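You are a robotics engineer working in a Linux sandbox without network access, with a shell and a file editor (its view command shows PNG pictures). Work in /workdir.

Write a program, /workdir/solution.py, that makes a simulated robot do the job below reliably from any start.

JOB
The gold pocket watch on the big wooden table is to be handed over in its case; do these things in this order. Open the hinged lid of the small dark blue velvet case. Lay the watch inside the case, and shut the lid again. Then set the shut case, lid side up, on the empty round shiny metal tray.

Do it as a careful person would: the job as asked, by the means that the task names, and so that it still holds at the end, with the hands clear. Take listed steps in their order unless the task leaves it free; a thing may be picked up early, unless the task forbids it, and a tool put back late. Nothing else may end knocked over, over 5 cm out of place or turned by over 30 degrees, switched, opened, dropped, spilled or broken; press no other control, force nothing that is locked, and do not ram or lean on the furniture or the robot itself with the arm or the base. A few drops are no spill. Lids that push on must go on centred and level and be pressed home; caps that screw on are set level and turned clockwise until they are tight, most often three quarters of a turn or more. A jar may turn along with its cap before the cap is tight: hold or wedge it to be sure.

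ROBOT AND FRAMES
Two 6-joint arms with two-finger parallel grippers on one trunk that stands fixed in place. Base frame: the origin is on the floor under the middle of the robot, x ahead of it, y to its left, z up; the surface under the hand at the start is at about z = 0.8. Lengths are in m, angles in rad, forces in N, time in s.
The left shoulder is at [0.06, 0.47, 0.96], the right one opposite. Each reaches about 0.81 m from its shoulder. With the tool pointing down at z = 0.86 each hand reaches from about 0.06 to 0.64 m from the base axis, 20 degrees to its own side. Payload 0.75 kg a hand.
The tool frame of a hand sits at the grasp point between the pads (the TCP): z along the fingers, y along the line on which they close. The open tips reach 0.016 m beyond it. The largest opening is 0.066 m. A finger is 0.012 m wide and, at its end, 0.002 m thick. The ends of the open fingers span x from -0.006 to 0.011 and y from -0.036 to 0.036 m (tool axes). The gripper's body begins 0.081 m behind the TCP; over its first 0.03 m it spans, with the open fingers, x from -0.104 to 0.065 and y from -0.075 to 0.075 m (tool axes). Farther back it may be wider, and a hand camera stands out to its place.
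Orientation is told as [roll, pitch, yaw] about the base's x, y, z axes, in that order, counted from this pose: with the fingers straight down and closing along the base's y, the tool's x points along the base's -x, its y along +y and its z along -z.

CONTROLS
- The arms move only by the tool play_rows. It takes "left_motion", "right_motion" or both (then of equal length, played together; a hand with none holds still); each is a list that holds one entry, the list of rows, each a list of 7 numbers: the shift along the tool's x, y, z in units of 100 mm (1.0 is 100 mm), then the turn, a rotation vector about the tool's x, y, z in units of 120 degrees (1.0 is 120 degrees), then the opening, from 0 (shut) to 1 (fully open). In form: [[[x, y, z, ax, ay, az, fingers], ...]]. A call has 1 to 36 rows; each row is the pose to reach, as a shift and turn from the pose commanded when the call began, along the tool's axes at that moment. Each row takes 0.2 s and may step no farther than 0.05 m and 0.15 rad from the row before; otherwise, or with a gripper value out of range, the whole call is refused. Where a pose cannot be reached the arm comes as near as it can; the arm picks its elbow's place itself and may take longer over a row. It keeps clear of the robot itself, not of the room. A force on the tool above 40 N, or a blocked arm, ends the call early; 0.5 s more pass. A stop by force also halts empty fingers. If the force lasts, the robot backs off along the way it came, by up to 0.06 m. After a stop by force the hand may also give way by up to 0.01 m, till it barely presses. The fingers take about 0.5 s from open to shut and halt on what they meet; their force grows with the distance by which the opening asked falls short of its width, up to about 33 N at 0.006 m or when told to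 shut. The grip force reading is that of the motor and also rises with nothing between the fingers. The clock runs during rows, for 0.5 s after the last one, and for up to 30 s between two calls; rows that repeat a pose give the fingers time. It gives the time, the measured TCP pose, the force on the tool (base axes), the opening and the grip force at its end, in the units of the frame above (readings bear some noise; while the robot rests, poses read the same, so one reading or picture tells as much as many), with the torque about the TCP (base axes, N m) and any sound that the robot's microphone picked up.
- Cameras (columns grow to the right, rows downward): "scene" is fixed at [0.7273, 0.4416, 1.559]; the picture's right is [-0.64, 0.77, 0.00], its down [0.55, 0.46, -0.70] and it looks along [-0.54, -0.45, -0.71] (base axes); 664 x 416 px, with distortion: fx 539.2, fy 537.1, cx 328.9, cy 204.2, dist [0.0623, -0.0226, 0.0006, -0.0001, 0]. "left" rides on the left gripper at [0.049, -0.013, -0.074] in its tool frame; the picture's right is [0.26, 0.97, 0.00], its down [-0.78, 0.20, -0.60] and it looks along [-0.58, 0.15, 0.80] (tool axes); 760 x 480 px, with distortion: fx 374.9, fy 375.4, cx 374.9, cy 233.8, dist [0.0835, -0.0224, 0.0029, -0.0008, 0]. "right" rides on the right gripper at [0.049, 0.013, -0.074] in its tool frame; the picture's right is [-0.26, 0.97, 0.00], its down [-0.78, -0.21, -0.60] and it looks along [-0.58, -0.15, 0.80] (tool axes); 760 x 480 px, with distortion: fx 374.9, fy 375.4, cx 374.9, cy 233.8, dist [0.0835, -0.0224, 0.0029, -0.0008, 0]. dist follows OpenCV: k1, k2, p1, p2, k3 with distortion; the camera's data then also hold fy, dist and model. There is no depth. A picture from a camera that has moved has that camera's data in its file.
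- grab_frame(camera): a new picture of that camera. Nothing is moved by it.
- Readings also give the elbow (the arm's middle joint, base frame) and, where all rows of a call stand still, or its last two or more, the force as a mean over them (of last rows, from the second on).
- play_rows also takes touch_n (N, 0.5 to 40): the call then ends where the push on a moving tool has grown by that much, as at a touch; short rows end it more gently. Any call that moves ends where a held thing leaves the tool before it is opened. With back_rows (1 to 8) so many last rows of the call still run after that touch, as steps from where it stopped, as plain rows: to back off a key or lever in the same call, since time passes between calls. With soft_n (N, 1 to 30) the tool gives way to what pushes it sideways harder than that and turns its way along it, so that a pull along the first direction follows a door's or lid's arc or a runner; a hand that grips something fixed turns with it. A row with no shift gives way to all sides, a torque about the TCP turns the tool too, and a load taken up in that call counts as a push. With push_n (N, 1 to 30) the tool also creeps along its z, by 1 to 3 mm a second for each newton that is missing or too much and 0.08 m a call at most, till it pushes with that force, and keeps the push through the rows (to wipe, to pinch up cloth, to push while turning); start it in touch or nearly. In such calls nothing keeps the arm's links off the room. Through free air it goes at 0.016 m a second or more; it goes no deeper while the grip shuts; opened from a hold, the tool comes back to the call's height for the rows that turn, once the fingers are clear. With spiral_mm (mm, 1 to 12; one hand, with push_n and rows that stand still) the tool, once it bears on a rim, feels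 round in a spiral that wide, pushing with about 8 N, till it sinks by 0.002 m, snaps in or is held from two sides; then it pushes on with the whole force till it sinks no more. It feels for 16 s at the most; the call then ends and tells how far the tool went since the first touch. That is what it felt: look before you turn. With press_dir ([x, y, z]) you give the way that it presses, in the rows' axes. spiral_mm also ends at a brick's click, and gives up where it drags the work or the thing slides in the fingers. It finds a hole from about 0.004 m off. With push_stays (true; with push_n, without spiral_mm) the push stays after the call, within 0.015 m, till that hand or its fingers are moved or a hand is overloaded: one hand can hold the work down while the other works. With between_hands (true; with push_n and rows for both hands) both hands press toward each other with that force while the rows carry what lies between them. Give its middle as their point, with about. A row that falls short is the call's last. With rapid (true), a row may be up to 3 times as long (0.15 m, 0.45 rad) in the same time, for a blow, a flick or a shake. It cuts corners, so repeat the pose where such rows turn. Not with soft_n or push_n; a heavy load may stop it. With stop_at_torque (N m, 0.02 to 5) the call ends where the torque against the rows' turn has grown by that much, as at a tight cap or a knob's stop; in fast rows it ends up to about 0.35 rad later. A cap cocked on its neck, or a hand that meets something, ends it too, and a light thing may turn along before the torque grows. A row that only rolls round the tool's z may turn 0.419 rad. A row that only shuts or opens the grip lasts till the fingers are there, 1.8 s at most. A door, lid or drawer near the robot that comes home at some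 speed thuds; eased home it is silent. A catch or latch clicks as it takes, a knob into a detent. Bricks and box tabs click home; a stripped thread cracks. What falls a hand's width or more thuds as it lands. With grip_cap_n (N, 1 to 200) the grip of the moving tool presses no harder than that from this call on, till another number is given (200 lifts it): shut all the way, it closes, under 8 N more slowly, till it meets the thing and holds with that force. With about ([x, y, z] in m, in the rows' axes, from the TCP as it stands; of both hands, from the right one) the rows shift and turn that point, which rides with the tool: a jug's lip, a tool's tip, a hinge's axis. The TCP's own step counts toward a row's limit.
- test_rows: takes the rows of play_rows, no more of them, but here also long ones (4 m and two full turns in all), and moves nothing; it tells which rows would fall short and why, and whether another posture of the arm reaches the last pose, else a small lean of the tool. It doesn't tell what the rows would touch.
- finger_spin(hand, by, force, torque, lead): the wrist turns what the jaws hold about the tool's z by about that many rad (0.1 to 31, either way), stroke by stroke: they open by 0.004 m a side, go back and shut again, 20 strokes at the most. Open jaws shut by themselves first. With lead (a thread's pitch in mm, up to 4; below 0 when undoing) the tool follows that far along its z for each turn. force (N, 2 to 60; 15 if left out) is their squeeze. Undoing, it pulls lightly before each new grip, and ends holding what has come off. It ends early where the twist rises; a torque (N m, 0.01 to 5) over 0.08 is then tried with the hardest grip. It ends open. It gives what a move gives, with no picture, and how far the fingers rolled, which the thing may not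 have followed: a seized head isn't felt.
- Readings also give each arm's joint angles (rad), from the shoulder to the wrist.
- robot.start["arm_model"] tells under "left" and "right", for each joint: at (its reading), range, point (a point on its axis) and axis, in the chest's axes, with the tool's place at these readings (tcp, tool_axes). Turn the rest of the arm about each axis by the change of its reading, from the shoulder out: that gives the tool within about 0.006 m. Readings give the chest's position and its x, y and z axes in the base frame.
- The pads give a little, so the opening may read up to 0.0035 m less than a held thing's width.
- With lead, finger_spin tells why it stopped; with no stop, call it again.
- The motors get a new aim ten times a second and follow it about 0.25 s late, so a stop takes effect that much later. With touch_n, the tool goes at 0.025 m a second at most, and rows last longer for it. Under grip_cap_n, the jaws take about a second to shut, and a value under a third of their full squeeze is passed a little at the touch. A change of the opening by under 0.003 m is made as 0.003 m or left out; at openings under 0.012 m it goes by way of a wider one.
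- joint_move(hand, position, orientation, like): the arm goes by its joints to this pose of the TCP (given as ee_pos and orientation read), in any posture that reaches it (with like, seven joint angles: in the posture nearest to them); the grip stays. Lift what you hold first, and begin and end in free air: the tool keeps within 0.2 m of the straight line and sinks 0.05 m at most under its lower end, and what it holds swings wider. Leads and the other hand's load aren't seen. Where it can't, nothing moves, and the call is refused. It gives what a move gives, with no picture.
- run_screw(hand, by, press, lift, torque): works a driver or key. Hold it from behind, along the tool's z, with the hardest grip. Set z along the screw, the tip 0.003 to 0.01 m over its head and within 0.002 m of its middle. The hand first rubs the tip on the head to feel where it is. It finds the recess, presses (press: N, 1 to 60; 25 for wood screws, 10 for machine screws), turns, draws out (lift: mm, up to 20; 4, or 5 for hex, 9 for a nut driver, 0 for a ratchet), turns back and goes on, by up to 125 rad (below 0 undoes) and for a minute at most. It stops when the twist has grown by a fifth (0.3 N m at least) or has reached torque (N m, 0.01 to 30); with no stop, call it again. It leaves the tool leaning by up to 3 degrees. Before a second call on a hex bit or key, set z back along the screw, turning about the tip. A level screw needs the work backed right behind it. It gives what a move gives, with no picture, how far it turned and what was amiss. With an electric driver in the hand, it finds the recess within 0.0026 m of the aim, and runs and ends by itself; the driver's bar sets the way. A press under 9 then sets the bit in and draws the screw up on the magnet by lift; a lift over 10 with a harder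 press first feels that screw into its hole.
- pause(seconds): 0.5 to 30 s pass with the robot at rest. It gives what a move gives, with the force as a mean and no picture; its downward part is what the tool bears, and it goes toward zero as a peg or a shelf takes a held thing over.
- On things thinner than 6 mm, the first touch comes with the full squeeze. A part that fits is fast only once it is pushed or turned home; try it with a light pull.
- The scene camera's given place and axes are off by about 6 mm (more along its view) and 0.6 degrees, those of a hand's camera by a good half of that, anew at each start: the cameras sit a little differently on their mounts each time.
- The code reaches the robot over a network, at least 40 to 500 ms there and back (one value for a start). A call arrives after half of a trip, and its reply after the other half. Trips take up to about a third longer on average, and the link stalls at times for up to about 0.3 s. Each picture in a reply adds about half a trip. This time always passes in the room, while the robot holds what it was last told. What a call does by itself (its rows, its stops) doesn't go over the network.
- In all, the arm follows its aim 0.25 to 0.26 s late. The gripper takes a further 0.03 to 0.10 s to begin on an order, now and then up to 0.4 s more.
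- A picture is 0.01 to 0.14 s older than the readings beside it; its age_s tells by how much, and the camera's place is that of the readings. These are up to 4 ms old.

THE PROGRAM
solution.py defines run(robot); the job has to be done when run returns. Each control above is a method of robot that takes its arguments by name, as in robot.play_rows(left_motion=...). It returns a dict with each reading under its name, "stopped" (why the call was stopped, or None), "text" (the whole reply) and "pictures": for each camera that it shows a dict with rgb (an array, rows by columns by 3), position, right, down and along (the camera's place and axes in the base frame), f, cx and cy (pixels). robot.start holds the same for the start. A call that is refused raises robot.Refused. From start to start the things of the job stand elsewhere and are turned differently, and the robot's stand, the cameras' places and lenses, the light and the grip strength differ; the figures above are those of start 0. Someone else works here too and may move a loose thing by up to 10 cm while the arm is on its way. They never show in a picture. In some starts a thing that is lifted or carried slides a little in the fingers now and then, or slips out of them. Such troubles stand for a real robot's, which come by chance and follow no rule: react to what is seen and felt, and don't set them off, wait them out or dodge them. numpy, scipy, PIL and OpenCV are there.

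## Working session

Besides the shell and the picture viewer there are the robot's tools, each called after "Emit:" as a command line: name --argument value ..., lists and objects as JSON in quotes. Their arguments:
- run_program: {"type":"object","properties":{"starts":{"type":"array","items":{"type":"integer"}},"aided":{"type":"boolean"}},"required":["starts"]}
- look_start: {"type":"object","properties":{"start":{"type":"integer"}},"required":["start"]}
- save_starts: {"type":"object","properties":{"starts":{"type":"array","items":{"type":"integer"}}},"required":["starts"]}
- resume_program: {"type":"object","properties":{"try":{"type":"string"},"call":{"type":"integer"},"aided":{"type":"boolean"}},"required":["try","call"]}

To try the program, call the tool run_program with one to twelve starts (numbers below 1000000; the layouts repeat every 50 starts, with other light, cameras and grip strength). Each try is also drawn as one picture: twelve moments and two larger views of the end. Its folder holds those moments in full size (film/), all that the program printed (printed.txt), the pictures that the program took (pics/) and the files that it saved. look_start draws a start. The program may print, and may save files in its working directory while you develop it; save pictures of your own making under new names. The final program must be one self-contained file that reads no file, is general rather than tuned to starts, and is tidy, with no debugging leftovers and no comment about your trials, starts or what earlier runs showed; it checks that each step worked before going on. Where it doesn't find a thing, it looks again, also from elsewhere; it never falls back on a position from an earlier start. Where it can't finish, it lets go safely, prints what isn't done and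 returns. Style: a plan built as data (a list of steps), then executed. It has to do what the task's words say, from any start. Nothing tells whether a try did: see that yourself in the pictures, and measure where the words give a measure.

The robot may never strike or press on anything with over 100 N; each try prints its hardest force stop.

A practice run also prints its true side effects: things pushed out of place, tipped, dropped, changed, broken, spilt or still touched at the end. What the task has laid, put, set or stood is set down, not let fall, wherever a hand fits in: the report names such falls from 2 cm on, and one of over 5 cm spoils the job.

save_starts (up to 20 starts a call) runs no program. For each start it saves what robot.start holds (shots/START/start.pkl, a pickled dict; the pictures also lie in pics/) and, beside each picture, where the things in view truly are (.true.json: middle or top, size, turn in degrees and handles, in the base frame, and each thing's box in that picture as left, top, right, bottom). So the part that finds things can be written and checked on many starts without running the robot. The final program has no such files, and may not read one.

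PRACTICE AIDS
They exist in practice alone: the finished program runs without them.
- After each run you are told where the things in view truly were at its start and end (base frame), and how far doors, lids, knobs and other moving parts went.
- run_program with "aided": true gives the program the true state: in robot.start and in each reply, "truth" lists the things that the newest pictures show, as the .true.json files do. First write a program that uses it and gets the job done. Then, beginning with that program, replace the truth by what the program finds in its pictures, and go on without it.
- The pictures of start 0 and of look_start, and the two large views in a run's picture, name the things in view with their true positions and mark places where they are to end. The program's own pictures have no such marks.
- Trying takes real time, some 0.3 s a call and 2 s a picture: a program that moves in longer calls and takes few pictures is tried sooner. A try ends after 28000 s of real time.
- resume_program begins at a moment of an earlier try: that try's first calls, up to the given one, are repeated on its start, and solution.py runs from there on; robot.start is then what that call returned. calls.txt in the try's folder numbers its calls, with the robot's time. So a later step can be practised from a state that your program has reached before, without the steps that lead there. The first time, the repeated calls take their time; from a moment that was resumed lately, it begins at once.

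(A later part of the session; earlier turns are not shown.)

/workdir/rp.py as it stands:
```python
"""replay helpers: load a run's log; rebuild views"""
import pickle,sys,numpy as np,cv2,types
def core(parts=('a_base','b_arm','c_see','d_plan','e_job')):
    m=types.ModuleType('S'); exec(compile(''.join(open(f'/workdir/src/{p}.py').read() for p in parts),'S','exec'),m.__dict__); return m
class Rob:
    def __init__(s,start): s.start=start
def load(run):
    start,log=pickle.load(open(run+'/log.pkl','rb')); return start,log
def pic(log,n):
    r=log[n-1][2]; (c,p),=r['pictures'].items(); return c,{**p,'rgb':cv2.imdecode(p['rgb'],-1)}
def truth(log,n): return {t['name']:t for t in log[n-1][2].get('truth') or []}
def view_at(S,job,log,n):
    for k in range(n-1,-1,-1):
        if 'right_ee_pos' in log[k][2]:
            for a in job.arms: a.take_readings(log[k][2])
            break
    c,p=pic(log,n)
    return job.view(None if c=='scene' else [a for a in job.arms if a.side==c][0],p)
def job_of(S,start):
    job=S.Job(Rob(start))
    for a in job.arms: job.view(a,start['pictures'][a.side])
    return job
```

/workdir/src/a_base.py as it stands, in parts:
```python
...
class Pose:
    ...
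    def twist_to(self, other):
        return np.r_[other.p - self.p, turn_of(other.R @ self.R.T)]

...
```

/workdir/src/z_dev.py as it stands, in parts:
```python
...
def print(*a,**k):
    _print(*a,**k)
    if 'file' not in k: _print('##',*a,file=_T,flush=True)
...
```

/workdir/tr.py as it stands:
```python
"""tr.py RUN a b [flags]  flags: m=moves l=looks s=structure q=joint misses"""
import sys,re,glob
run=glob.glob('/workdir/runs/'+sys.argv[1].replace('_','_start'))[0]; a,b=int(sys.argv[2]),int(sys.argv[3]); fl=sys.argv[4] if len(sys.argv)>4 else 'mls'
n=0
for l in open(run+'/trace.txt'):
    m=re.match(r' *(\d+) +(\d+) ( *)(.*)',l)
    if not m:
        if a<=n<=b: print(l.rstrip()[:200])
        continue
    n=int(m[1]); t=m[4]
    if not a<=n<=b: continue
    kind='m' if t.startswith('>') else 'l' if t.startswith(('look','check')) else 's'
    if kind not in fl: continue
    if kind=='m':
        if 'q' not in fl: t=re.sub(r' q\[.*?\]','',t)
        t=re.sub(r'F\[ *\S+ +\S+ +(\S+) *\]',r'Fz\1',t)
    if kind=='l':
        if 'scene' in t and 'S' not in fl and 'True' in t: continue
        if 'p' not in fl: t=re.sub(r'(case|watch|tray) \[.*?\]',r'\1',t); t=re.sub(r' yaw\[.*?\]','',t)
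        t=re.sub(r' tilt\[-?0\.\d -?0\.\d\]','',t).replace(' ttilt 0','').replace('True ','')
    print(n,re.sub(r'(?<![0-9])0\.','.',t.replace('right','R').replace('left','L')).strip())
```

Emit:
run_program --starts '[1002,1005,1058,1109,1160,1212,1263,1314,1367,1419,1470,1523]' --aided false

```text
start 1002: the program ran to its end; ended at 279 s after 170 calls; force stops 0; side effects: none; picture: runs/017_start1002/film.png
truly, at the start (base frame, m): jewel case lid middle [0.498, -0.159, 0.829], turned to -0.0 degrees (shut 0.0, open 100.0); pocket watch middle [0.385, -0.122, 0.806], turned 118.0 degrees; jewel case inside top [0.498, -0.159, 0.806], turned 119.0 degrees; velvet jewel case middle [0.498, -0.159, 0.811], turned 119.0 degrees; tarnished salver middle [0.358, 0.175, 0.808], turned -73.0 degrees; napkin ring middle [0.37, -0.4, 0.813], turned 90.0 degrees; leather coaster middle [0.625, -0.31, 0.803], turned 90.0 degrees; leather coaster middle [0.625, -0.41, 0.803], turned 90.0 degrees; leather coaster middle [0.625, -0.21, 0.803], turned 90.0 degrees; juice glass middle [0.65, 0.13, 0.843], turned 90.0 degrees; walnut middle [0.644, -0.009, 0.82], turned -45.0 degrees; walnut middle [0.644, -0.051, 0.82], turned 50.0 degrees; candle lighter middle [0.615, -0.62, 0.81], turned -90.0 degrees; walnut middle [0.68, 0.012, 0.82], turned -78.0 degrees; nut dish middle [0.68, -0.03, 0.81], turned 90.0 degrees; walnut middle [0.68, -0.072, 0.82], turned 102.0 degrees
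truly, at the end (base frame, m): jewel case lid middle [0.362, 0.171, 0.833], turned to -0.0 degrees (shut 0.0, open 100.0); jewel case inside top [0.362, 0.171, 0.81], turned -165.0 degrees; velvet jewel case middle [0.362, 0.171, 0.815], turned -165.0 degrees; tarnished salver middle [0.358, 0.175, 0.808], turned -73.0 degrees; napkin ring middle [0.37, -0.4, 0.813], turned 90.0 degrees; lighter trigger middle [0.615, -0.592, 0.823], slid to -0.0 (shut 0.0, open 0.005); candle lighter middle [0.615, -0.62, 0.81], turned -90.0 degrees; leather coaster middle [0.625, -0.41, 0.803], turned 90.0 degrees
truly, parts that move: jewel case lid turns from 0 (shut) to 100 (open) degrees: -0 at the start, -0 to 99.1 on the way, -0 at the end; lighter trigger slides from 0 (shut) to 5 (open) mm: -0 at the start, -0 to -0 on the way, -0 at the end
Done: the watch is in its shut case on the tray.
calls 170 t 278 real 962 near (1, '')

start 1005: the program ran to its end; ended at 227 s after 176 calls; force stops 0; side effects: none; picture: runs/017_start1005/film.png
truly, at the start (base frame, m): jewel case lid middle [0.361, -0.207, 0.829], turned to -0.0 degrees (shut 0.0, open 100.0); pocket watch middle [0.48, -0.112, 0.806], turned -33.0 degrees; jewel case inside top [0.361, -0.207, 0.806], turned 147.0 degrees; velvet jewel case middle [0.361, -0.207, 0.811], turned 147.0 degrees; tarnished salver middle [0.397, 0.289, 0.808], turned 96.0 degrees; napkin ring middle [0.32, -0.4, 0.813], turned 90.0 degrees; juice glass middle [0.6, 0.13, 0.843], turned 90.0 degrees; walnut middle [0.594, -0.009, 0.82], turned -45.0 degrees; walnut middle [0.594, -0.051, 0.82], turned 50.0 degrees; walnut middle [0.63, 0.012, 0.82], turned -78.0 degrees; leather coaster middle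 [0.575, -0.31, 0.803], turned 90.0 degrees; nut dish middle [0.63, -0.03, 0.81], turned 90.0 degrees; leather coaster middle [0.575, -0.41, 0.803], turned 90.0 degrees; leather coaster middle [0.575, -0.21, 0.803], turned 90.0 degrees; walnut middle [0.63, -0.072, 0.82], turned 102.0 degrees; walnut middle [0.666, -0.009, 0.82], turned -130.0 degrees
truly, at the end (base frame, m): jewel case lid middle [0.398, 0.288, 0.833], turned to -0.0 degrees (shut 0.0, open 100.0); jewel case inside top [0.398, 0.288, 0.81], turned 105.0 degrees; velvet jewel case middle [0.398, 0.288, 0.815], turned 105.0 degrees; tarnished salver middle [0.397, 0.289, 0.808], turned 96.0 degrees; napkin ring middle [0.32, -0.4, 0.813], turned 90.0 degrees; lighter trigger middle [0.565, -0.592, 0.823], slid to -0.0 (shut 0.0, open 0.005); candle lighter middle [0.565, -0.62, 0.81], turned -90.0 degrees; leather coaster middle [0.575, -0.41, 0.803], turned 90.0 degrees; orange half middle [0.596, 0.33, 0.826], turned 90.0 degrees; leather coaster middle [0.575, -0.31, 0.803], turned 90.0 degrees
truly, parts that move: jewel case lid turns from 0 (shut) to 100 (open) degrees: -0 at the start, -0 to 100 on the way, -0 at the end; lighter trigger slides from 0 (shut) to 5 (open) mm: -0 at the start, -0 to -0 on the way, -0 at the end
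Done: the watch is in its shut case on the tray.
calls 176 t 227 real 777 near (1, '')

start 1058: the program ran to its end; ended at 171 s after 131 calls; force stops 0; side effects: none; picture: runs/017_start1058/film.png
truly, at the start (base frame, m): jewel case lid middle [0.37, -0.182, 0.829], turned to -0.0 degrees (shut 0.0, open 100.0); pocket watch middle [0.505, -0.137, 0.806], turned 131.0 degrees; jewel case inside top [0.37, -0.182, 0.806], turned -174.0 degrees; velvet jewel case middle [0.37, -0.182, 0.811], turned -174.0 degrees; tarnished salver middle [0.422, 0.127, 0.808], turned -10.0 degrees; napkin ring middle [0.37, -0.4, 0.813], turned 90.0 degrees; leather coaster middle [0.625, -0.31, 0.803], turned 90.0 degrees; leather coaster middle [0.625, -0.21, 0.803], turned 90.0 degrees; leather coaster middle [0.625, -0.41, 0.803], turned 90.0 degrees; walnut middle [0.644, -0.009, 0.82], turned -45.0 degrees; walnut middle [0.644, -0.051, 0.82], turned 50.0 degrees; juice glass middle [0.65, 0.13, 0.843], turned 90.0 degrees
truly, at the end (base frame, m): jewel case lid middle [0.422, 0.125, 0.833], turned to -0.0 degrees (shut 0.0, open 100.0); jewel case inside top [0.422, 0.125, 0.81], turned -120.0 degrees; velvet jewel case middle [0.422, 0.125, 0.815], turned -120.0 degrees; tarnished salver middle [0.422, 0.127, 0.808], turned -10.0 degrees; napkin ring middle [0.37, -0.4, 0.813], turned 90.0 degrees; lighter trigger middle [0.615, -0.592, 0.823], slid to -0.0 (shut 0.0, open 0.005); candle lighter middle [0.615, -0.62, 0.81], turned -90.0 degrees; leather coaster middle [0.625, -0.41, 0.803], turned 90.0 degrees
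truly, parts that move: jewel case lid turns from 0 (shut) to 100 (open) degrees: -0 at the start, -0 to 96.3 on the way, -0 at the end; lighter trigger slides from 0 (shut) to 5 (open) mm: -0 at the start, -0 to -0 on the way, -0 at the end
Done: the watch is in its shut case on the tray.
calls 131 t 171 real 621 near (1, '')

start 1109: the program ran to its end; ended at 225 s after 169 calls; force stops 0; side effects: none; picture: runs/017_start1109/film.png
truly, at the start (base frame, m): jewel case lid middle [0.292, -0.144, 0.829], turned to -0.0 degrees (shut 0.0, open 100.0); pocket watch middle [0.356, -0.008, 0.806], turned 161.0 degrees; jewel case inside top [0.292, -0.144, 0.806], turned 170.0 degrees; velvet jewel case middle [0.292, -0.144, 0.811], turned 170.0 degrees; tarnished salver middle [0.385, 0.18, 0.808], turned 140.0 degrees; walnut middle [0.594, 0.041, 0.82], turned -45.0 degrees; walnut middle [0.594, -0.001, 0.82], turned 50.0 degrees; juice glass middle [0.6, 0.18, 0.843], turned 90.0 degrees; walnut middle [0.63, 0.062, 0.82], turned -78.0 degrees; walnut middle [0.63, -0.022, 0.82], turned 102.0 degrees; nut dish middle [0.63, 0.02, 0.81], turned 90.0 degrees; napkin ring middle [0.32, -0.35, 0.813], turned 90.0 degrees; walnut middle [0.666, 0.041, 0.82], turned -130.0 degrees; leather coaster middle [0.575, -0.16, 0.803], turned 90.0 degrees; walnut middle [0.666, -0.001, 0.82], turned 135.0 degrees; leather coaster middle [0.575, -0.26, 0.803], turned 90.0 degrees
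truly, at the end (base frame, m): jewel case lid middle [0.385, 0.181, 0.833], turned to -0.0 degrees (shut 0.0, open 100.0); jewel case inside top [0.385, 0.181, 0.81], turned -179.0 degrees; velvet jewel case middle [0.385, 0.181, 0.815], turned -179.0 degrees; tarnished salver middle [0.385, 0.18, 0.808], turned 140.0 degrees; napkin ring middle [0.32, -0.35, 0.813], turned 90.0 degrees; lighter trigger middle [0.565, -0.542, 0.823], slid to -0.0 (shut 0.0, open 0.005); candle lighter middle [0.565, -0.57, 0.81], turned -90.0 degrees; orange half middle [0.596, 0.38, 0.826], turned 90.0 degrees; leather coaster middle [0.575, -0.36, 0.803], turned 90.0 degrees; side plate middle [0.63, 0.36, 0.81], turned 90.0 degrees; leather coaster middle [0.575, -0.26, 0.803], turned 90.0 degrees; orange half middle [0.63, 0.32, 0.826], turned 90.0 degrees
truly, parts that move: jewel case lid turns from 0 (shut) to 100 (open) degrees: -0 at the start, -0 to 95.6 on the way, -0 at the end; lighter trigger slides from 0 (shut) to 5 (open) mm: -0 at the start, -0 to -0 on the way, -0 at the end
Done: the watch is in its shut case on the tray.
calls 169 t 225 real 771 near (1, '')

start 1160: the program ran to its end; ended at 290 s after 190 calls; force stops 0; side effects: none; picture: runs/017_start1160/film.png
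truly, at the start (base frame, m): jewel case lid middle [0.386, -0.08, 0.829], turned to -0.0 degrees (shut 0.0, open 100.0); pocket watch middle [0.286, -0.029, 0.806], turned 148.0 degrees; jewel case inside top [0.386, -0.08, 0.806], turned 114.0 degrees; velvet jewel case middle [0.386, -0.08, 0.811], turned 114.0 degrees; tarnished salver middle [0.384, 0.288, 0.808], turned 72.0 degrees; juice glass middle [0.6, 0.18, 0.843], turned 90.0 degrees; napkin ring middle [0.32, -0.35, 0.813], turned 90.0 degrees; walnut middle [0.594, 0.041, 0.82], turned -45.0 degrees; walnut middle [0.594, 0.0, 0.82], turned 50.0 degrees; walnut middle [0.63, 0.062, 0.82], turned -78.0 degrees; nut dish middle [0.63, 0.02, 0.81], turned 90.0 degrees; orange half middle [0.63, 0.32, 0.826], turned 90.0 degrees; orange half middle [0.595, 0.38, 0.826], turned 90.0 degrees; walnut middle [0.666, 0.041, 0.82], turned -130.0 degrees; leather coaster middle [0.575, -0.16, 0.803], turned 90.0 degrees; leather coaster middle [0.575, -0.26, 0.803], turned 90.0 degrees
truly, at the end (base frame, m): jewel case lid middle [0.384, 0.29, 0.833], turned to -0.0 degrees (shut 0.0, open 100.0); jewel case inside top [0.384, 0.29, 0.81], turned 75.0 degrees; velvet jewel case middle [0.384, 0.29, 0.815], turned 75.0 degrees; tarnished salver middle [0.384, 0.288, 0.808], turned 72.0 degrees; napkin ring middle [0.32, -0.35, 0.813], turned 90.0 degrees; lighter trigger middle [0.565, -0.542, 0.823], slid to -0.0 (shut 0.0, open 0.005); candle lighter middle [0.565, -0.57, 0.81], turned -90.0 degrees; orange half middle [0.595, 0.38, 0.826], turned 90.0 degrees; leather coaster middle [0.575, -0.36, 0.803], turned 90.0 degrees; leather coaster middle [0.575, -0.26, 0.803], turned 90.0 degrees; side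 plate middle [0.63, 0.36, 0.81], turned 90.0 degrees
truly, parts that move: jewel case lid turns from 0 (shut) to 100 (open) degrees: -0 at the start, -0 to 99.9 on the way, -0 at the end; lighter trigger slides from 0 (shut) to 5 (open) mm: -0 at the start, -0 to -0 on the way, -0 at the end
Done: the watch is in its shut case on the tray.
calls 190 t 289 real 904 near (1, '')

start 1212: the program ran to its end; ended at 206 s after 151 calls; force stops 0; side effects: none; picture: runs/017_start1212/film.png
truly, at the start (base frame, m): jewel case lid middle [0.404, -0.158, 0.829], turned to -0.0 degrees (shut 0.0, open 100.0); pocket watch middle [0.518, -0.03, 0.806], turned 86.0 degrees; jewel case inside top [0.404, -0.158, 0.806], turned -165.0 degrees; velvet jewel case middle [0.404, -0.158, 0.811], turned -165.0 degrees; tarnished salver middle [0.406, 0.228, 0.808], turned 62.0 degrees; napkin ring middle [0.37, -0.4, 0.813], turned 90.0 degrees; juice glass middle [0.65, 0.13, 0.843], turned 90.0 degrees; walnut middle [0.644, -0.009, 0.82], turned -45.0 degrees; walnut middle [0.644, -0.051, 0.82], turned 50.0 degrees; walnut middle [0.68, 0.012, 0.82], turned -78.0 degrees; nut dish middle [0.68, -0.03, 0.81], turned 90.0 degrees; walnut middle [0.68, -0.072, 0.82], turned 102.0 degrees; walnut middle [0.716, -0.009, 0.82], turned -130.0 degrees; leather coaster middle [0.625, -0.21, 0.803], turned 90.0 degrees; walnut middle [0.716, -0.051, 0.82], turned 135.0 degrees; orange half middle [0.68, 0.27, 0.826], turned 90.0 degrees
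truly, at the end (base frame, m): jewel case lid middle [0.409, 0.227, 0.833], turned to -0.0 degrees (shut 0.0, open 100.0); jewel case inside top [0.409, 0.227, 0.81], turned -105.0 degrees; velvet jewel case middle [0.409, 0.227, 0.815], turned -105.0 degrees; tarnished salver middle [0.406, 0.228, 0.808], turned 62.0 degrees; napkin ring middle [0.37, -0.4, 0.813], turned 90.0 degrees; lighter trigger middle [0.615, -0.592, 0.823], slid to -0.0 (shut 0.0, open 0.005); candle lighter middle [0.615, -0.62, 0.81], turned -90.0 degrees; leather coaster middle [0.625, -0.41, 0.803], turned 90.0 degrees
truly, parts that move: jewel case lid turns from 0 (shut) to 100 (open) degrees: -0 at the start, -0 to 96.1 on the way, -0 at the end; lighter trigger slides from 0 (shut) to 5 (open) mm: -0 at the start, -0 to -0 on the way, -0 at the end
open the lid: the case does not show where it was
Done: the watch is in its shut case on the tray.
calls 151 t 206 real 661 near (1, '')

start 1263: the program ran to its end; ended at 273 s after 171 calls; force stops 1, the hardest at 40 N; side effects: none; picture: runs/017_start1263/film.png
truly, at the start (base frame, m): jewel case lid middle [0.403, -0.228, 0.829], turned to -0.0 degrees (shut 0.0, open 100.0); pocket watch middle [0.451, -0.061, 0.806], turned 3.0 degrees; jewel case inside top [0.403, -0.228, 0.806], turned 128.0 degrees; velvet jewel case middle [0.403, -0.228, 0.811], turned 128.0 degrees; tarnished salver middle [0.468, 0.121, 0.808], turned 178.0 degrees; napkin ring middle [0.37, -0.4, 0.813], turned 90.0 degrees; leather coaster middle [0.625, -0.41, 0.803], turned 90.0 degrees; walnut middle [0.644, -0.009, 0.82], turned -45.0 degrees; leather coaster middle [0.625, -0.31, 0.803], turned 90.0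 degrees; walnut middle [0.644, -0.051, 0.82], turned 50.0 degrees; juice glass middle [0.65, 0.13, 0.843], turned 90.0 degrees; walnut middle [0.68, 0.012, 0.82], turned -78.0 degrees; candle lighter middle [0.615, -0.62, 0.81], turned -90.0 degrees; leather coaster middle [0.625, -0.21, 0.803], turned 90.0 degrees; lighter trigger middle [0.615, -0.592, 0.823], slid to -0.0 (shut 0.0, open 0.005); nut dish middle [0.68, -0.03, 0.81], turned 90.0 degrees
truly, at the end (base frame, m): jewel case lid middle [0.456, 0.115, 0.833], turned to -0.0 degrees (shut 0.0, open 100.0); pocket watch middle [0.457, 0.117, 0.816], turned 120.0 degrees; jewel case inside top [0.455, 0.115, 0.81], turned 61.0 degrees; velvet jewel case middle [0.455, 0.115, 0.815], turned 61.0 degrees; tarnished salver middle [0.468, 0.121, 0.808], turned 178.0 degrees; napkin ring middle [0.37, -0.4, 0.813], turned 90.0 degrees; lighter trigger middle [0.615, -0.592, 0.823], slid to -0.0 (shut 0.0, open 0.005); candle lighter middle [0.615, -0.62, 0.81], turned -90.0 degrees; leather coaster middle [0.625, -0.41, 0.803], turned 90.0 degrees
truly, parts that move: jewel case lid turns from 0 (shut) to 100 (open) degrees: -0 at the start, -0 to 97 on the way, -0 at the end; lighter trigger slides from 0 (shut) to 5 (open) mm: -0 at the start, -0 to -0 on the way, -0 at the end
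find the case, the watch and the tray: the left arm was stopped: stopped in row 3 (left hand): the force on the tool passed its limit at 40 N (the readings are from after the stop); the commanded pose is now the measured one
Done: the watch is in its shut case on the tray.
calls 171 t 273 real 892 near (1, '')

start 1314: the program ran to its end; ended at 378 s after 279 calls; force stops 0; side effects: none; picture: runs/017_start1314/film.png
truly, at the start (base frame, m): jewel case lid middle [0.349, -0.233, 0.829], turned to -0.0 degrees (shut 0.0, open 100.0); pocket watch middle [0.334, -0.08, 0.806], turned -5.0 degrees; jewel case inside top [0.349, -0.233, 0.806], turned 94.0 degrees; velvet jewel case middle [0.349, -0.233, 0.811], turned 94.0 degrees; tarnished salver middle [0.458, 0.133, 0.808], turned 5.0 degrees; napkin ring middle [0.37, -0.45, 0.813], turned 90.0 degrees; leather coaster middle [0.625, -0.36, 0.803], turned 90.0 degrees; leather coaster middle [0.625, -0.26, 0.803], turned 90.0 degrees; leather coaster middle [0.625, -0.46, 0.803], turned 90.0 degrees; walnut middle [0.644, -0.059, 0.82], turned -45.0 degrees; walnut middle [0.644, -0.101, 0.82], turned 50.0 degrees; juice glass middle [0.65, 0.08, 0.843], turned 90.0 degrees; walnut middle [0.68, -0.122, 0.82], turned 102.0 degrees; walnut middle [0.68, -0.038, 0.82], turned -78.0 degrees; nut dish middle [0.68, -0.08, 0.81], turned 90.0 degrees
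truly, at the end (base frame, m): jewel case lid middle [0.456, 0.131, 0.833], turned to -0.0 degrees (shut 0.0, open 100.0); jewel case inside top [0.456, 0.131, 0.81], turned 88.0 degrees; velvet jewel case middle [0.456, 0.131, 0.815], turned 88.0 degrees; tarnished salver middle [0.46, 0.141, 0.808], turned 6.0 degrees; napkin ring middle [0.37, -0.45, 0.813], turned 90.0 degrees; leather coaster middle [0.625, -0.46, 0.803], turned 90.0 degrees; leather coaster middle [0.625, -0.36, 0.803], turned 90.0 degrees; lighter trigger middle [0.615, -0.642, 0.823], slid to -0.0 (shut 0.0, open 0.005); candle lighter middle [0.615, -0.67, 0.81], turned -90.0 degrees
truly, parts that move: jewel case lid turns from 0 (shut) to 100 (open) degrees: -0 at the start, -0 to 93.2 on the way, -0 at the end; lighter trigger slides from 0 (shut) to 5 (open) mm: -0 at the start, -0 to -0 on the way, -0 at the end
open the lid: the fingers did not take the tab
open the lid: the fingers did not take the tab
open the lid: the fingers did not take the tab
open the lid: the fingers did not take the tab
open the lid: the right arm was stopped: stopped in row 16 (right hand): the held thing left the tool; the commanded pose is now the measured one
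shut the lid: the right arm was stopped: stopped in row 5 (right hand): the held thing left the tool; the commanded pose is now the measured one
shut the lid: the fingers did not take the tab
shut the lid: the fingers did not take the tab
shut the lid: the fingers did not take the tab
shut the lid: the right arm was stopped: stopped in row 1 (right hand): the held thing left the tool; the commanded pose is now the measured one
shut the lid: the fingers did not take the tab
shut the lid: the right arm was stopped: stopped in row 1 (right hand): the held thing left the tool; the commanded pose is now the measured one
shut the lid: the fingers did not take the tab
shut the lid: the fingers did not take the tab
shut the lid: the case is not as it was
set the case on the tray: the case has slid down in the fingers
Done: the watch is in its shut case on the tray.
calls 279 t 378 real 1164 near (1, '')

start 1367: the program ran to its end; ended at 165 s after 119 calls; force stops 0; side effects: none; picture: runs/017_start1367/film.png
truly, at the start (base frame, m): jewel case lid middle [0.377, -0.255, 0.829], turned to -0.0 degrees (shut 0.0, open 100.0); pocket watch middle [0.251, 0.008, 0.806], turned -104.0 degrees; jewel case inside top [0.377, -0.255, 0.806], turned -116.0 degrees; velvet jewel case middle [0.377, -0.255, 0.811], turned -116.0 degrees; tarnished salver middle [0.417, 0.07, 0.808], turned -86.0 degrees; napkin ring middle [0.32, -0.4, 0.813], turned 90.0 degrees; leather coaster middle [0.575, -0.41, 0.803], turned 90.0 degrees; leather coaster middle [0.575, -0.31, 0.803], turned 90.0 degrees; walnut middle [0.594, -0.009, 0.82], turned -45.0 degrees; walnut middle [0.594, -0.051, 0.82], turned 50.0 degrees; leather coaster middle [0.575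, -0.21, 0.803], turned 90.0 degrees; juice glass middle [0.6, 0.13, 0.843], turned 90.0 degrees; walnut middle [0.63, 0.012, 0.82], turned -78.0 degrees; candle lighter middle [0.565, -0.62, 0.81], turned -90.0 degrees; lighter trigger middle [0.565, -0.592, 0.823], slid to -0.0 (shut 0.0, open 0.005); walnut middle [0.63, -0.072, 0.82], turned 102.0 degrees
truly, at the end (base frame, m): jewel case lid middle [0.416, 0.072, 0.833], turned to -0.0 degrees (shut 0.0, open 100.0); pocket watch middle [0.414, 0.069, 0.816], turned -59.0 degrees; jewel case inside top [0.416, 0.072, 0.81], turned -120.0 degrees; velvet jewel case middle [0.416, 0.072, 0.815], turned -120.0 degrees; tarnished salver middle [0.417, 0.07, 0.808], turned -85.0 degrees; napkin ring middle [0.32, -0.4, 0.813], turned 90.0 degrees; lighter trigger middle [0.565, -0.592, 0.823], slid to -0.0 (shut 0.0, open 0.005); candle lighter middle [0.565, -0.62, 0.81], turned -90.0 degrees; leather coaster middle [0.575, -0.41, 0.803], turned 90.0 degrees; orange half middle [0.596, 0.33, 0.826], turned 90.0 degrees; leather coaster middle [0.575, -0.31, 0.803], turned 90.0 degrees; water jug middle [0.64, 0.67, 0.905], turned -70.0 degrees
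truly, parts that move: jewel case lid turns from 0 (shut) to 100 (open) degrees: -0 at the start, -0 to 96.9 on the way, -0 at the end; lighter trigger slides from 0 (shut) to 5 (open) mm: -0 at the start, -0 to -0 on the way, -0 at the end
Done: the watch is in its shut case on the tray.
calls 119 t 165 real 528 near (1, '')

start 1419: the program ran to its end; ended at 234 s after 166 calls; force stops 0; side effects: none; picture: runs/017_start1419/film.png
truly, at the start (base frame, m): jewel case lid middle [0.386, -0.198, 0.829], turned to -0.0 degrees (shut 0.0, open 100.0); pocket watch middle [0.287, -0.163, 0.806], turned -164.0 degrees; jewel case inside top [0.386, -0.198, 0.806], turned -28.0 degrees; velvet jewel case middle [0.386, -0.198, 0.811], turned -28.0 degrees; tarnished salver middle [0.356, 0.24, 0.808], turned -82.0 degrees; napkin ring middle [0.32, -0.45, 0.813], turned 90.0 degrees; leather coaster middle [0.575, -0.36, 0.803], turned 90.0 degrees; juice glass middle [0.6, 0.08, 0.843], turned 90.0 degrees; leather coaster middle [0.575, -0.46, 0.803], turned 90.0 degrees; leather coaster middle [0.575, -0.26, 0.803], turned 90.0 degrees; walnut middle [0.594, -0.059, 0.82], turned -45.0 degrees; walnut middle [0.63, -0.038, 0.82], turned -78.0 degrees; nut dish middle [0.63, -0.08, 0.81], turned 90.0 degrees; walnut middle [0.666, -0.059, 0.82], turned -130.0 degrees; orange half middle [0.63, 0.22, 0.826], turned 90.0 degrees; candle lighter middle [0.565, -0.67, 0.81], turned -90.0 degrees
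truly, at the end (base frame, m): jewel case lid middle [0.361, 0.239, 0.833], turned to -0.0 degrees (shut 0.0, open 100.0); jewel case inside top [0.361, 0.239, 0.81], turned 15.0 degrees; velvet jewel case middle [0.361, 0.239, 0.815], turned 15.0 degrees; tarnished salver middle [0.356, 0.24, 0.808], turned -82.0 degrees; napkin ring middle [0.32, -0.45, 0.813], turned 90.0 degrees; leather coaster middle [0.575, -0.46, 0.803], turned 90.0 degrees; leather coaster middle [0.575, -0.36, 0.803], turned 90.0 degrees; lighter trigger middle [0.565, -0.642, 0.823], slid to -0.0 (shut 0.0, open 0.005); candle lighter middle [0.565, -0.67, 0.81], turned -90.0 degrees; water jug middle [0.64, 0.62, 0.905], turned -70.0 degrees; orange half middle [0.596, 0.28, 0.826], turned 90.0 degrees; leather coaster middle [0.575, -0.26, 0.803], turned 90.0 degrees
truly, parts that move: jewel case lid turns from 0 (shut) to 100 (open) degrees: -0 at the start, -0 to 97 on the way, -0 at the end; lighter trigger slides from 0 (shut) to 5 (open) mm: -0 at the start, -0 to -0 on the way, -0 at the end
open the lid: the case is not as it was
Done: the watch is in its shut case on the tray.
calls 166 t 234 real 834 near (1, '')

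start 1470: the program ran to its end; ended at 242 s after 162 calls; force stops 0; side effects: none; picture: runs/017_start1470/film.png
truly, at the start (base frame, m): jewel case lid middle [0.416, -0.167, 0.829], turned to -0.0 degrees (shut 0.0, open 100.0); pocket watch middle [0.498, -0.019, 0.806], turned -72.0 degrees; jewel case inside top [0.416, -0.167, 0.806], turned 20.0 degrees; velvet jewel case middle [0.416, -0.167, 0.811], turned 20.0 degrees; tarnished salver middle [0.355, 0.018, 0.808], turned 89.0 degrees; napkin ring middle [0.32, -0.4, 0.813], turned 90.0 degrees; leather coaster middle [0.575, -0.31, 0.803], turned 90.0 degrees; leather coaster middle [0.575, -0.21, 0.803], turned 90.0 degrees; juice glass middle [0.6, 0.13, 0.843], turned 90.0 degrees; walnut middle [0.594, -0.009, 0.82], turned -45.0 degrees; leather coaster middle [0.575, -0.41, 0.803], turned 90.0 degrees; walnut middle [0.594, -0.051, 0.82], turned 50.0 degrees; walnut middle [0.63, 0.012, 0.82], turned -78.0 degrees; nut dish middle [0.63, -0.03, 0.81], turned 90.0 degrees; walnut middle [0.63, -0.072, 0.82], turned 102.0 degrees; walnut middle [0.666, -0.009, 0.82], turned -130.0 degrees
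truly, at the end (base frame, m): jewel case lid middle [0.355, 0.018, 0.833], turned to -0.0 degrees (shut 0.0, open 100.0); pocket watch middle [0.353, 0.017, 0.816], turned -103.0 degrees; jewel case inside top [0.355, 0.018, 0.81], turned 16.0 degrees; velvet jewel case middle [0.355, 0.018, 0.815], turned 16.0 degrees; tarnished salver middle [0.355, 0.018, 0.808], turned 89.0 degrees; napkin ring middle [0.32, -0.4, 0.813], turned 90.0 degrees; lighter trigger middle [0.565, -0.592, 0.823], slid to -0.0 (shut 0.0, open 0.005); candle lighter middle [0.565, -0.62, 0.81], turned -90.0 degrees; leather coaster middle [0.575, -0.41, 0.803], turned 90.0 degrees; orange half middle [0.596, 0.33, 0.826], turned 90.0 degrees; leather coaster middle [0.575, -0.31, 0.803], turned 90.0 degrees; water jug middle [0.64, 0.67, 0.905], turned -70.0 degrees
truly, parts that move: jewel case lid turns from 0 (shut) to 100 (open) degrees: -0 at the start, -0 to 98 on the way, -0 at the end; lighter trigger slides from 0 (shut) to 5 (open) mm: -0 at the start, -0 to -0 on the way, -0 at the end
lay the watch in the case: the watch does not show where it was
Done: the watch is in its shut case on the tray.
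calls 162 t 242 real 855 near (1, '')

start 1523: the program ran to its end; ended at 220 s after 166 calls; force stops 0; side effects: none; picture: runs/017_start1523/film.png
truly, at the start (base frame, m): jewel case lid middle [0.309, -0.159, 0.829], turned to -0.0 degrees (shut 0.0, open 100.0); pocket watch middle [0.436, -0.089, 0.806], turned -172.0 degrees; jewel case inside top [0.309, -0.159, 0.806], turned 126.0 degrees; velvet jewel case middle [0.309, -0.159, 0.811], turned 126.0 degrees; tarnished salver middle [0.383, 0.185, 0.808], turned 123.0 degrees; napkin ring middle [0.32, -0.4, 0.813], turned 90.0 degrees; leather coaster middle [0.575, -0.41, 0.803], turned 90.0 degrees; leather coaster middle [0.575, -0.31, 0.803], turned 90.0 degrees; walnut middle [0.594, -0.009, 0.82], turned -45.0 degrees; juice glass middle [0.6, 0.13, 0.843], turned 90.0 degrees; candle lighter middle [0.565, -0.62, 0.81], turned -90.0 degrees; walnut middle [0.594, -0.051, 0.82], turned 50.0 degrees; leather coaster middle [0.575, -0.21, 0.803], turned 90.0 degrees; walnut middle [0.63, 0.012, 0.82], turned -78.0 degrees; nut dish middle [0.63, -0.03, 0.81], turned 90.0 degrees; walnut middle [0.63, -0.072, 0.82], turned 102.0 degrees
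truly, at the end (base frame, m): jewel case lid middle [0.387, 0.183, 0.833], turned to -0.0 degrees (shut 0.0, open 100.0); jewel case inside top [0.387, 0.183, 0.81], turned 92.0 degrees; velvet jewel case middle [0.387, 0.183, 0.815], turned 92.0 degrees; tarnished salver middle [0.383, 0.185, 0.808], turned 123.0 degrees; napkin ring middle [0.32, -0.4, 0.813], turned 90.0 degrees; lighter trigger middle [0.565, -0.592, 0.823], slid to -0.0 (shut 0.0, open 0.005); candle lighter middle [0.565, -0.62, 0.81], turned -90.0 degrees; leather coaster middle [0.575, -0.41, 0.803], turned 90.0 degrees; orange half middle [0.596, 0.33, 0.826], turned 90.0 degrees; leather coaster middle [0.575, -0.31, 0.803], turned 90.0 degrees
truly, parts that move: jewel case lid turns from 0 (shut) to 100 (open) degrees: -0 at the start, -0 to 96.7 on the way, -0 at the end; lighter trigger slides from 0 (shut) to 5 (open) mm: -0 at the start, -0 to -0 on the way, -0 at the end
Done: the watch is in its shut case on the tray.
calls 166 t 220 real 752 near (1, '')
```

```bash
cd /workdir && python3 tr.py 017_1314 1 75 lsmp | cut -c1-200 | grep -v "look scene"
```

```text
4 > R [285.7 -469.4 1047.4][179.9 1.2] miss[.2 .6 .5] Fz7.
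5 > L [285.7 469.4 1047.4][179.9 1.6] miss[.2 -.5 .6] Fz7.6
7 find_tab
7 swing_lid
7 close_in R case
7 hover R
9 > R [407.4 -225.3 919.7][3.9 14.0] miss[.7 .4 -.3] Fz1.7
10 look R .45/1.00/1.5 .77/.89/1.7 1.00/.89/1.7 case [350.8 -227.8 800.0] yaw[4.1] lid[-.0]
11 > R [412.8 -223.6 870.2][4.2 27.7] miss[-.2 -.2 .2] Fz-2.1
12 look R .99/.75/1.0 case [352.5 -228.4 800.0] yaw[4.7] lid[.0]
13 > R [398.3 -223.9 839.4][4.5 28.2] miss[-.8 .7 -1.4] Fz3.6
14 look R .92/.68/1.7 case [351.2 -229.0 800.0] yaw[4.9] lid[-.0]
15 > R [398.0 -225.8 842.1][5.0 27.8] miss[.1 -.7 1.3] Fz-3.1
16 look R .93/.69/.9 case [350.8 -229.2 800.0] yaw[4.9] lid[-.0]
17 > R [387.1 -226.3 821.2][5.2 27.9] miss[-.0 -.2 -.1] Fz5.4
18 look R .90/.61/.8 case [350.7 -229.6 800.0] yaw[5.0] lid[-.0]
19 grip (.0, 10) -> .0 f 3.9
## open the lid: the fingers did not take the tab
19 recover
20 grip (.012,) -> 11.3 f .1
21 > R [400.1 -224.4 921.1][4.8 14.1] miss[-.0 -.6 1.0] Fz-.5
22 find_tab
22 swing_lid
22 close_in R case
22 hover R
23 > R [411.9 -224.5 918.9][4.7 14.0] miss[.5 -.3 .1] Fz-2.5
24 look R .98/.71/.5 case [348.9 -229.2 800.0] yaw[5.5] lid[-.5]
25 > R [411.7 -223.0 869.1][5.6 28.3] miss[.3 .3 .0] Fz-1.8
26 look R 1.00/.75/1.7 case [350.8 -229.3 800.0] yaw[5.7] lid[-.1]
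27 > R [397.8 -224.4 842.1][5.9 28.0] miss[.3 .2 1.5] Fz-2.8
28 look R .96/.69/1.5 case [350.2 -229.4 800.0] yaw[5.6] lid[-.2]
29 > R [386.8 -224.9 822.4][5.8 28.2] miss[.3 .9 1.3] Fz-3.5
30 look R .93/.62/.9 case [350.1 -229.7 800.0] yaw[5.6] lid[-.3]
31 grip (.0, 10) -> .0 f 12.3
## open the lid: the fingers did not take the tab
31 recover
32 grip (.012,) -> 12.0 f .0
33 > R [399.1 -222.5 919.4][5.6 14.0] miss[-.6 .0 -.6] Fz1.3
34 find_tab
34 swing_lid
34 close_in R case
34 hover R
35 > R [412.0 -224.9 917.9][5.6 14.2] miss[.9 -1.4 -.7] Fz-3.9
36 look R .98/.71/.2 case [349.5 -229.5 800.0] yaw[5.7] lid[-.5]
37 > R [412.1 -223.6 869.0][5.6 28.5] miss[.3 -.3 -.2] Fz-.6
38 look R .99/.75/1.4 case [350.9 -229.5 800.0] yaw[5.8] lid[-.1]
39 > R [398.1 -223.8 840.6][5.8 28.1] miss[.6 1.1 -.0] Fz-3.1
40 look R .95/.67/1.4 case [350.5 -229.7 800.0] yaw[5.8] lid[-.3]
41 > R [387.2 -225.0 821.9][5.8 27.8] miss[.3 .9 .9] Fz-3.5
42 look R .91/.61/.7 case [350.4 -229.9 800.0] yaw[5.8] lid[-.3]
43 grip (.0, 10) -> .0 f 16.3
## open the lid: the fingers did not take the tab
43 recover
44 grip (.012,) -> 12.0 f .0
45 > R [399.6 -222.5 919.4][5.7 13.8] miss[-.5 .4 -.6] Fz2.
46 find_tab
46 swing_lid
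46 close_in R case
46 hover R
47 > R [412.2 -224.5 918.0][5.8 14.1] miss[.5 -.9 -.5] Fz-3.5
48 look R .96/.70/.3 case [349.7 -229.7 800.0] yaw[5.7] lid[-.5]
49 > R [411.8 -223.7 869.0][5.6 28.5] miss[-.3 -.2 -.2] Fz.3
50 look R .99/.75/1.4 case [351.0 -229.5 800.0] yaw[5.8] lid[-.1]
51 > R [399.7 -224.1 841.3][5.7 27.8] miss[2.0 .6 .7] Fz-1.5
52 look R .94/.67/1.2 case [350.6 -229.8 800.0] yaw[5.8] lid[-.3]
53 > R [397.6 -224.3 839.9][5.8 28.3] miss[.5 .7 -.6] Fz-2.7
54 look R .95/.68/1.4 case [350.7 -229.8 800.0] yaw[5.8] lid[-.3]
55 > R [386.9 -226.0 821.0][6.0 28.1] miss[-.1 .1 .0] Fz-4.1
56 look R .92/.62/.7 case [350.5 -229.8 800.0] yaw[5.8] lid[-.3]
57 grip (.0, 10) -> .0 f 13.0
## open the lid: the fingers did not take the tab
57 recover
58 grip (.012,) -> 12.0 f .1
59 > R [400.5 -223.8 919.3][5.8 14.2] miss[-.1 -.2 -.7] Fz-.4
60 find_tab
60 swing_lid
60 close_in R case
60 hover R
61 > R [411.6 -224.1 917.3][5.9 14.7] miss[-.3 -.6 -.9] Fz-2.9
62 look R .97/.72/.3 case [350.0 -229.6 800.0] yaw[5.8] lid[-.2]
63 > R [412.0 -223.2 869.5][5.9 28.2] miss[-.0 .1 -.2] Fz-1.
64 look R .98/.75/1.3 case [351.0 -229.7 800.0] yaw[5.9] lid[-.0]
65 > R [397.4 -224.3 841.1][6.1 27.5] miss[-.3 .6 .4] Fz-3.1
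66 look R .92/.67/1.1 case [350.6 -229.8 800.0] yaw[5.9] lid[-.2]
67 > R [386.8 -226.4 820.9][5.8 27.7] miss[-.2 -.3 -.2] Fz4.7
68 look R .90/.61/.7 case [350.5 -229.6 800.0] yaw[5.9] lid[-.2]
69 grip (.0, 10) -> 15.6 f 9.2
70 look R .93/.51/.3 case [350.6 -229.5 800.0] yaw[6.0] lid[-.2]
71 > R [365.9 -227.3 867.6][6.2 -20.1] miss[.2 .4 -1.1] Fz-3.1
72 grip (.034,) -> 33.6 f .1
73 > R [356.8 -228.4 890.8][6.1 -20.0] miss[-.4 -.2 -.4] Fz-9.5
74 look R .99/.65/.8 case [349.9 -229.0 800.0] yaw[5.5] lid[47.2]
74 close_in R case
75 > R [371.9 -226.9 887.7][5.9 28.2] miss[-.0 .1 -.7] Fz-2.3
```

```bash
cd /workdir && python3 tr.py 017_1263 1 12 lsmq | cut -c1-260; python3 - <<'E'
import rp,numpy as np
start,log=rp.load('runs/017_start1263')
print({k:start[k] for k in start if k.startswith('left')})
for n in range(1,9):
    name,args,r=log[n-1][:3]
    print(n,name,{k:r.get(k) for k in ('left_ee_pos','left_contact_force','left_joint angles','left_elbow','right_ee_pos','stopped')})
    if name=='play_rows' and 'left_motion' in args: print(np.round(args['left_motion'][0],3)[:6])
E
```

```text
4 > R [284.1 -469.1 1047.3][179.8 1.2] miss[-1.1 .8 .1] q[1.2 -2.5 1.4 2.9 2.6 4.4] Fz3.7
  !! 5 stopped in row 3 (left hand): the force on the tool passed its limit at 40 N (the readings are from after the stop); the commanded pose is now the measured one []
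6 > L [354.2 24.4 982.1][179.6 -.3] miss[69.5 -445.6 -65.2] q[983.7 1166.9 -1314.1 -.9 180.3 975.7] Fz6.7
## find the case, the watch and the tray: the left arm was stopped: stopped in row 3 (left hand): the force on the tool passed its limit at 40 N (the readings are from after the stop); the commanded p
6 recover
10 > L [284.0 470.8 1046.8][-179.8 1.2] miss[-1.1 1.0 -.5] q[-5.9 -3.0 3.7 1.9 .5 -2.7] Fz7.9
12 find_tab
12 move case cost .2 R grip[.0 -23.9 5.0][-90.0 .0] to[400.0 -240.0 800.0][340.0] final True (.3s)
12 move case cost .2 R grip[.0 -23.9 5.0][-90.0 .0] to[400.0 -240.0 800.0][340.0] final True (.3s)
12 pick case R
12 close_in R case
12 hover R
{'left_ee_pos': [0.3535, 0.0156, 0.9899], 'left_orientation': [0.016, 0.009, -0.002], 'left_contact_force': [-2.5, 3.2, -2.5], 'left_ft_torque': [-0.09, -0.04, -0.04], 'left_grip_width': 0.066, 'left_finger_force': 0.0, 'left_joint angles': [0.998, 0.756, 0.0, 0.642, 0.0, 1.763, 0.997], 'left_elbow': [0.1949, 0.2611, 1.138]}
1 joint_move {'left_ee_pos': [0.3535, 0.0156, 0.9898], 'left_contact_force': [5.0, -9.3, 4.3], 'left_joint angles': [0.998, 0.754, 0.0, 0.642, 0.0, 1.763, 0.995], 'left_elbow': [0.1949, 0.2611, 1.138], 'right_ee_pos': [0.3647, -0.3774, 1.0167], 'stopped': None}
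2 joint_move {'left_ee_pos': [0.3533, 0.0158, 0.9898], 'left_contact_force': [10.9, -16.4, 6.2], 'left_joint angles': [0.998, 0.754, 0.0, 0.642, 0.0, 1.763, 0.995], 'left_elbow': [0.1949, 0.2611, 1.138], 'right_ee_pos': [0.3647, -0.3774, 1.0167], 'stopped': None}
3 grab_frame {'left_ee_pos': None, 'left_contact_force': None, 'left_joint angles': None, 'left_elbow': None, 'right_ee_pos': None, 'stopped': None}
4 play_rows {'left_ee_pos': [0.3533, 0.0158, 0.9898], 'left_contact_force': [10.2, -15.1, 5.7], 'left_joint angles': [0.998, 0.754, 0.0, 0.642, 0.0, 1.763, 0.995], 'left_elbow': [0.1949, 0.2611, 1.138], 'right_ee_pos': [0.2863, -0.4692, 1.063], 'stopped': None}
5 play_rows {'left_ee_pos': [0.3567, 0.0246, 0.9971], 'left_contact_force': [-18.6, 27.0, -10.7], 'left_joint angles': [0.984, 0.719, 0.0, 0.684, -0.002, 1.754, 0.976], 'left_elbow': [0.194, 0.268, 1.147], 'right_ee_pos': [0.2862, -0.4691, 1.063], 'stopped': 'stopped in row 3 (left hand): the force on the tool passed its limit at 40 N (the readings are from after the stop); the commanded pose is now the measured one'}
[[-0.006  0.02  -0.096  0.008 -0.005 -0.     1.   ]
 [-0.139  0.219 -0.193  0.007 -0.006 -0.     1.   ]
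 [-0.259  0.428 -0.286  0.007 -0.007 -0.     1.   ]
 [-0.363  0.644 -0.373  0.007 -0.007 -0.     1.   ]
 [-0.453  0.872 -0.457  0.007 -0.008 -0.     1.   ]
 [-0.526  1.103 -0.535  0.007 -0.009 -0.     1.   ]]
6 joint_move {'left_ee_pos': [0.3568, 0.0242, 0.9978], 'left_contact_force': [11.6, -16.8, 6.7], 'left_joint angles': [0.984, 0.719, 0.0, 0.682, -0.002, 1.752, 0.976], 'left_elbow': [0.194, 0.268, 1.147], 'right_ee_pos': [0.2862, -0.4691, 1.063], 'stopped': None}
7 joint_move {'left_ee_pos': [0.3568, 0.0242, 0.9978], 'left_contact_force': [9.6, -13.7, 5.0], 'left_joint angles': [0.984, 0.719, 0.0, 0.682, -0.002, 1.752, 0.976], 'left_elbow': [0.194, 0.268, 1.147], 'right_ee_pos': [0.2854, -0.4706, 1.0629], 'stopped': None}
8 joint_move {'left_ee_pos': [0.3568, 0.0242, 0.9978], 'left_contact_force': [9.6, -14.2, 5.1], 'left_joint angles': [0.984, 0.719, 0.0, 0.682, -0.002, 1.752, 0.976], 'left_elbow': [0.194, 0.268, 1.147], 'right_ee_pos': [0.2852, -0.4711, 1.0629], 'stopped': None}
```

```bash
cd /workdir && python3 - <<'E'
import rp,numpy as np,cv2,pickle,glob
S=rp.core()
for run in sorted(glob.glob('runs/017_*')):
    start,log=rp.load(run); job=rp.job_of(S,start)
    pri=pickle.load(open(run+'/priors.pkl','rb'))
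    out=[]
    for k,a in enumerate(job.arms):
        first=next((p for p in pri if p[7][k] is not None),None)
        m=first and S.Pose(*first[7][k])
        out.append((a.side,first and first[0],m and np.round(1000*a.given_mount.twist_to(m),1).tolist()))
    print(run[9:],out)
ims=[cv2.imread(f'runs/017_start1314/d{n:03d}_right_case.jpg') for n in (18,56,68,70)]
ims=[cv2.resize(i[150:450,170:570],None,fx=2,fy=2) for i in ims]
cv2.imwrite('v/a.png',np.vstack([np.hstack(ims[:2]),np.hstack(ims[2:])]))
E
```

```text
start1002 [('right', 3, [-6.1, -1.2, 5.9, -2.1, 0.0, -0.3]), ('left', 3, [-1.1, 0.4, -1.1, -0.6, 1.8, -2.4])]
start1005 [('right', 3, [-1.5, -1.3, 6.5, 1.6, -1.1, -3.1]), ('left', 3, [-1.2, 5.2, 3.7, -1.5, -0.4, -0.2])]
start1058 [('right', 3, [1.1, -0.8, -0.3, -0.8, -1.8, 3.0]), ('left', 3, [-1.1, -0.0, -1.7, 1.8, -0.4, -2.0])]
start1109 [('right', 9, [-5.7, -0.0, 6.8, -5.1, 0.3, 6.3]), ('left', 165, [2.2, -0.2, -4.7, 0.9, 1.0, -3.6])]
start1160 [('right', 3, [-1.5, 3.4, 0.1, 0.1, 0.3, -1.1]), ('left', 3, [-1.3, 0.0, 6.3, 1.4, 3.1, -2.6])]
start1212 [('right', 3, [-1.2, 1.9, -3.5, -2.3, -0.4, 0.8]), ('left', 120, [-3.3, 0.8, 0.7, -0.0, -0.9, -1.0])]
start1263 [('right', 14, [-4.2, 4.8, 2.3, -1.4, -0.2, -0.4]), ('left', None, None)]
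start1314 [('right', None, None), ('left', None, None)]
start1367 [('right', 3, [-2.0, -0.9, 3.5, -1.3, 0.1, 3.1]), ('left', 3, [-0.3, -0.9, -1.0, 1.7, 0.2, -3.5])]
start1419 [('right', 3, [-5.6, 0.6, 4.3, -5.8, -0.8, 8.2]), ('left', 3, [1.5, -4.1, -0.5, -0.5, -0.7, 2.4])]
start1470 [('right', 3, [0.5, 1.3, -1.0, -0.3, 1.0, -3.2]), ('left', 3, [1.6, -0.3, -1.9, 2.9, 0.2, -4.6])]
start1523 [('right', 9, [-3.4, -4.9, 3.1, 0.5, 0.2, 0.8]), ('left', 3, [-3.0, -0.6, 2.5, 1.9, -2.6, -4.8])]
```

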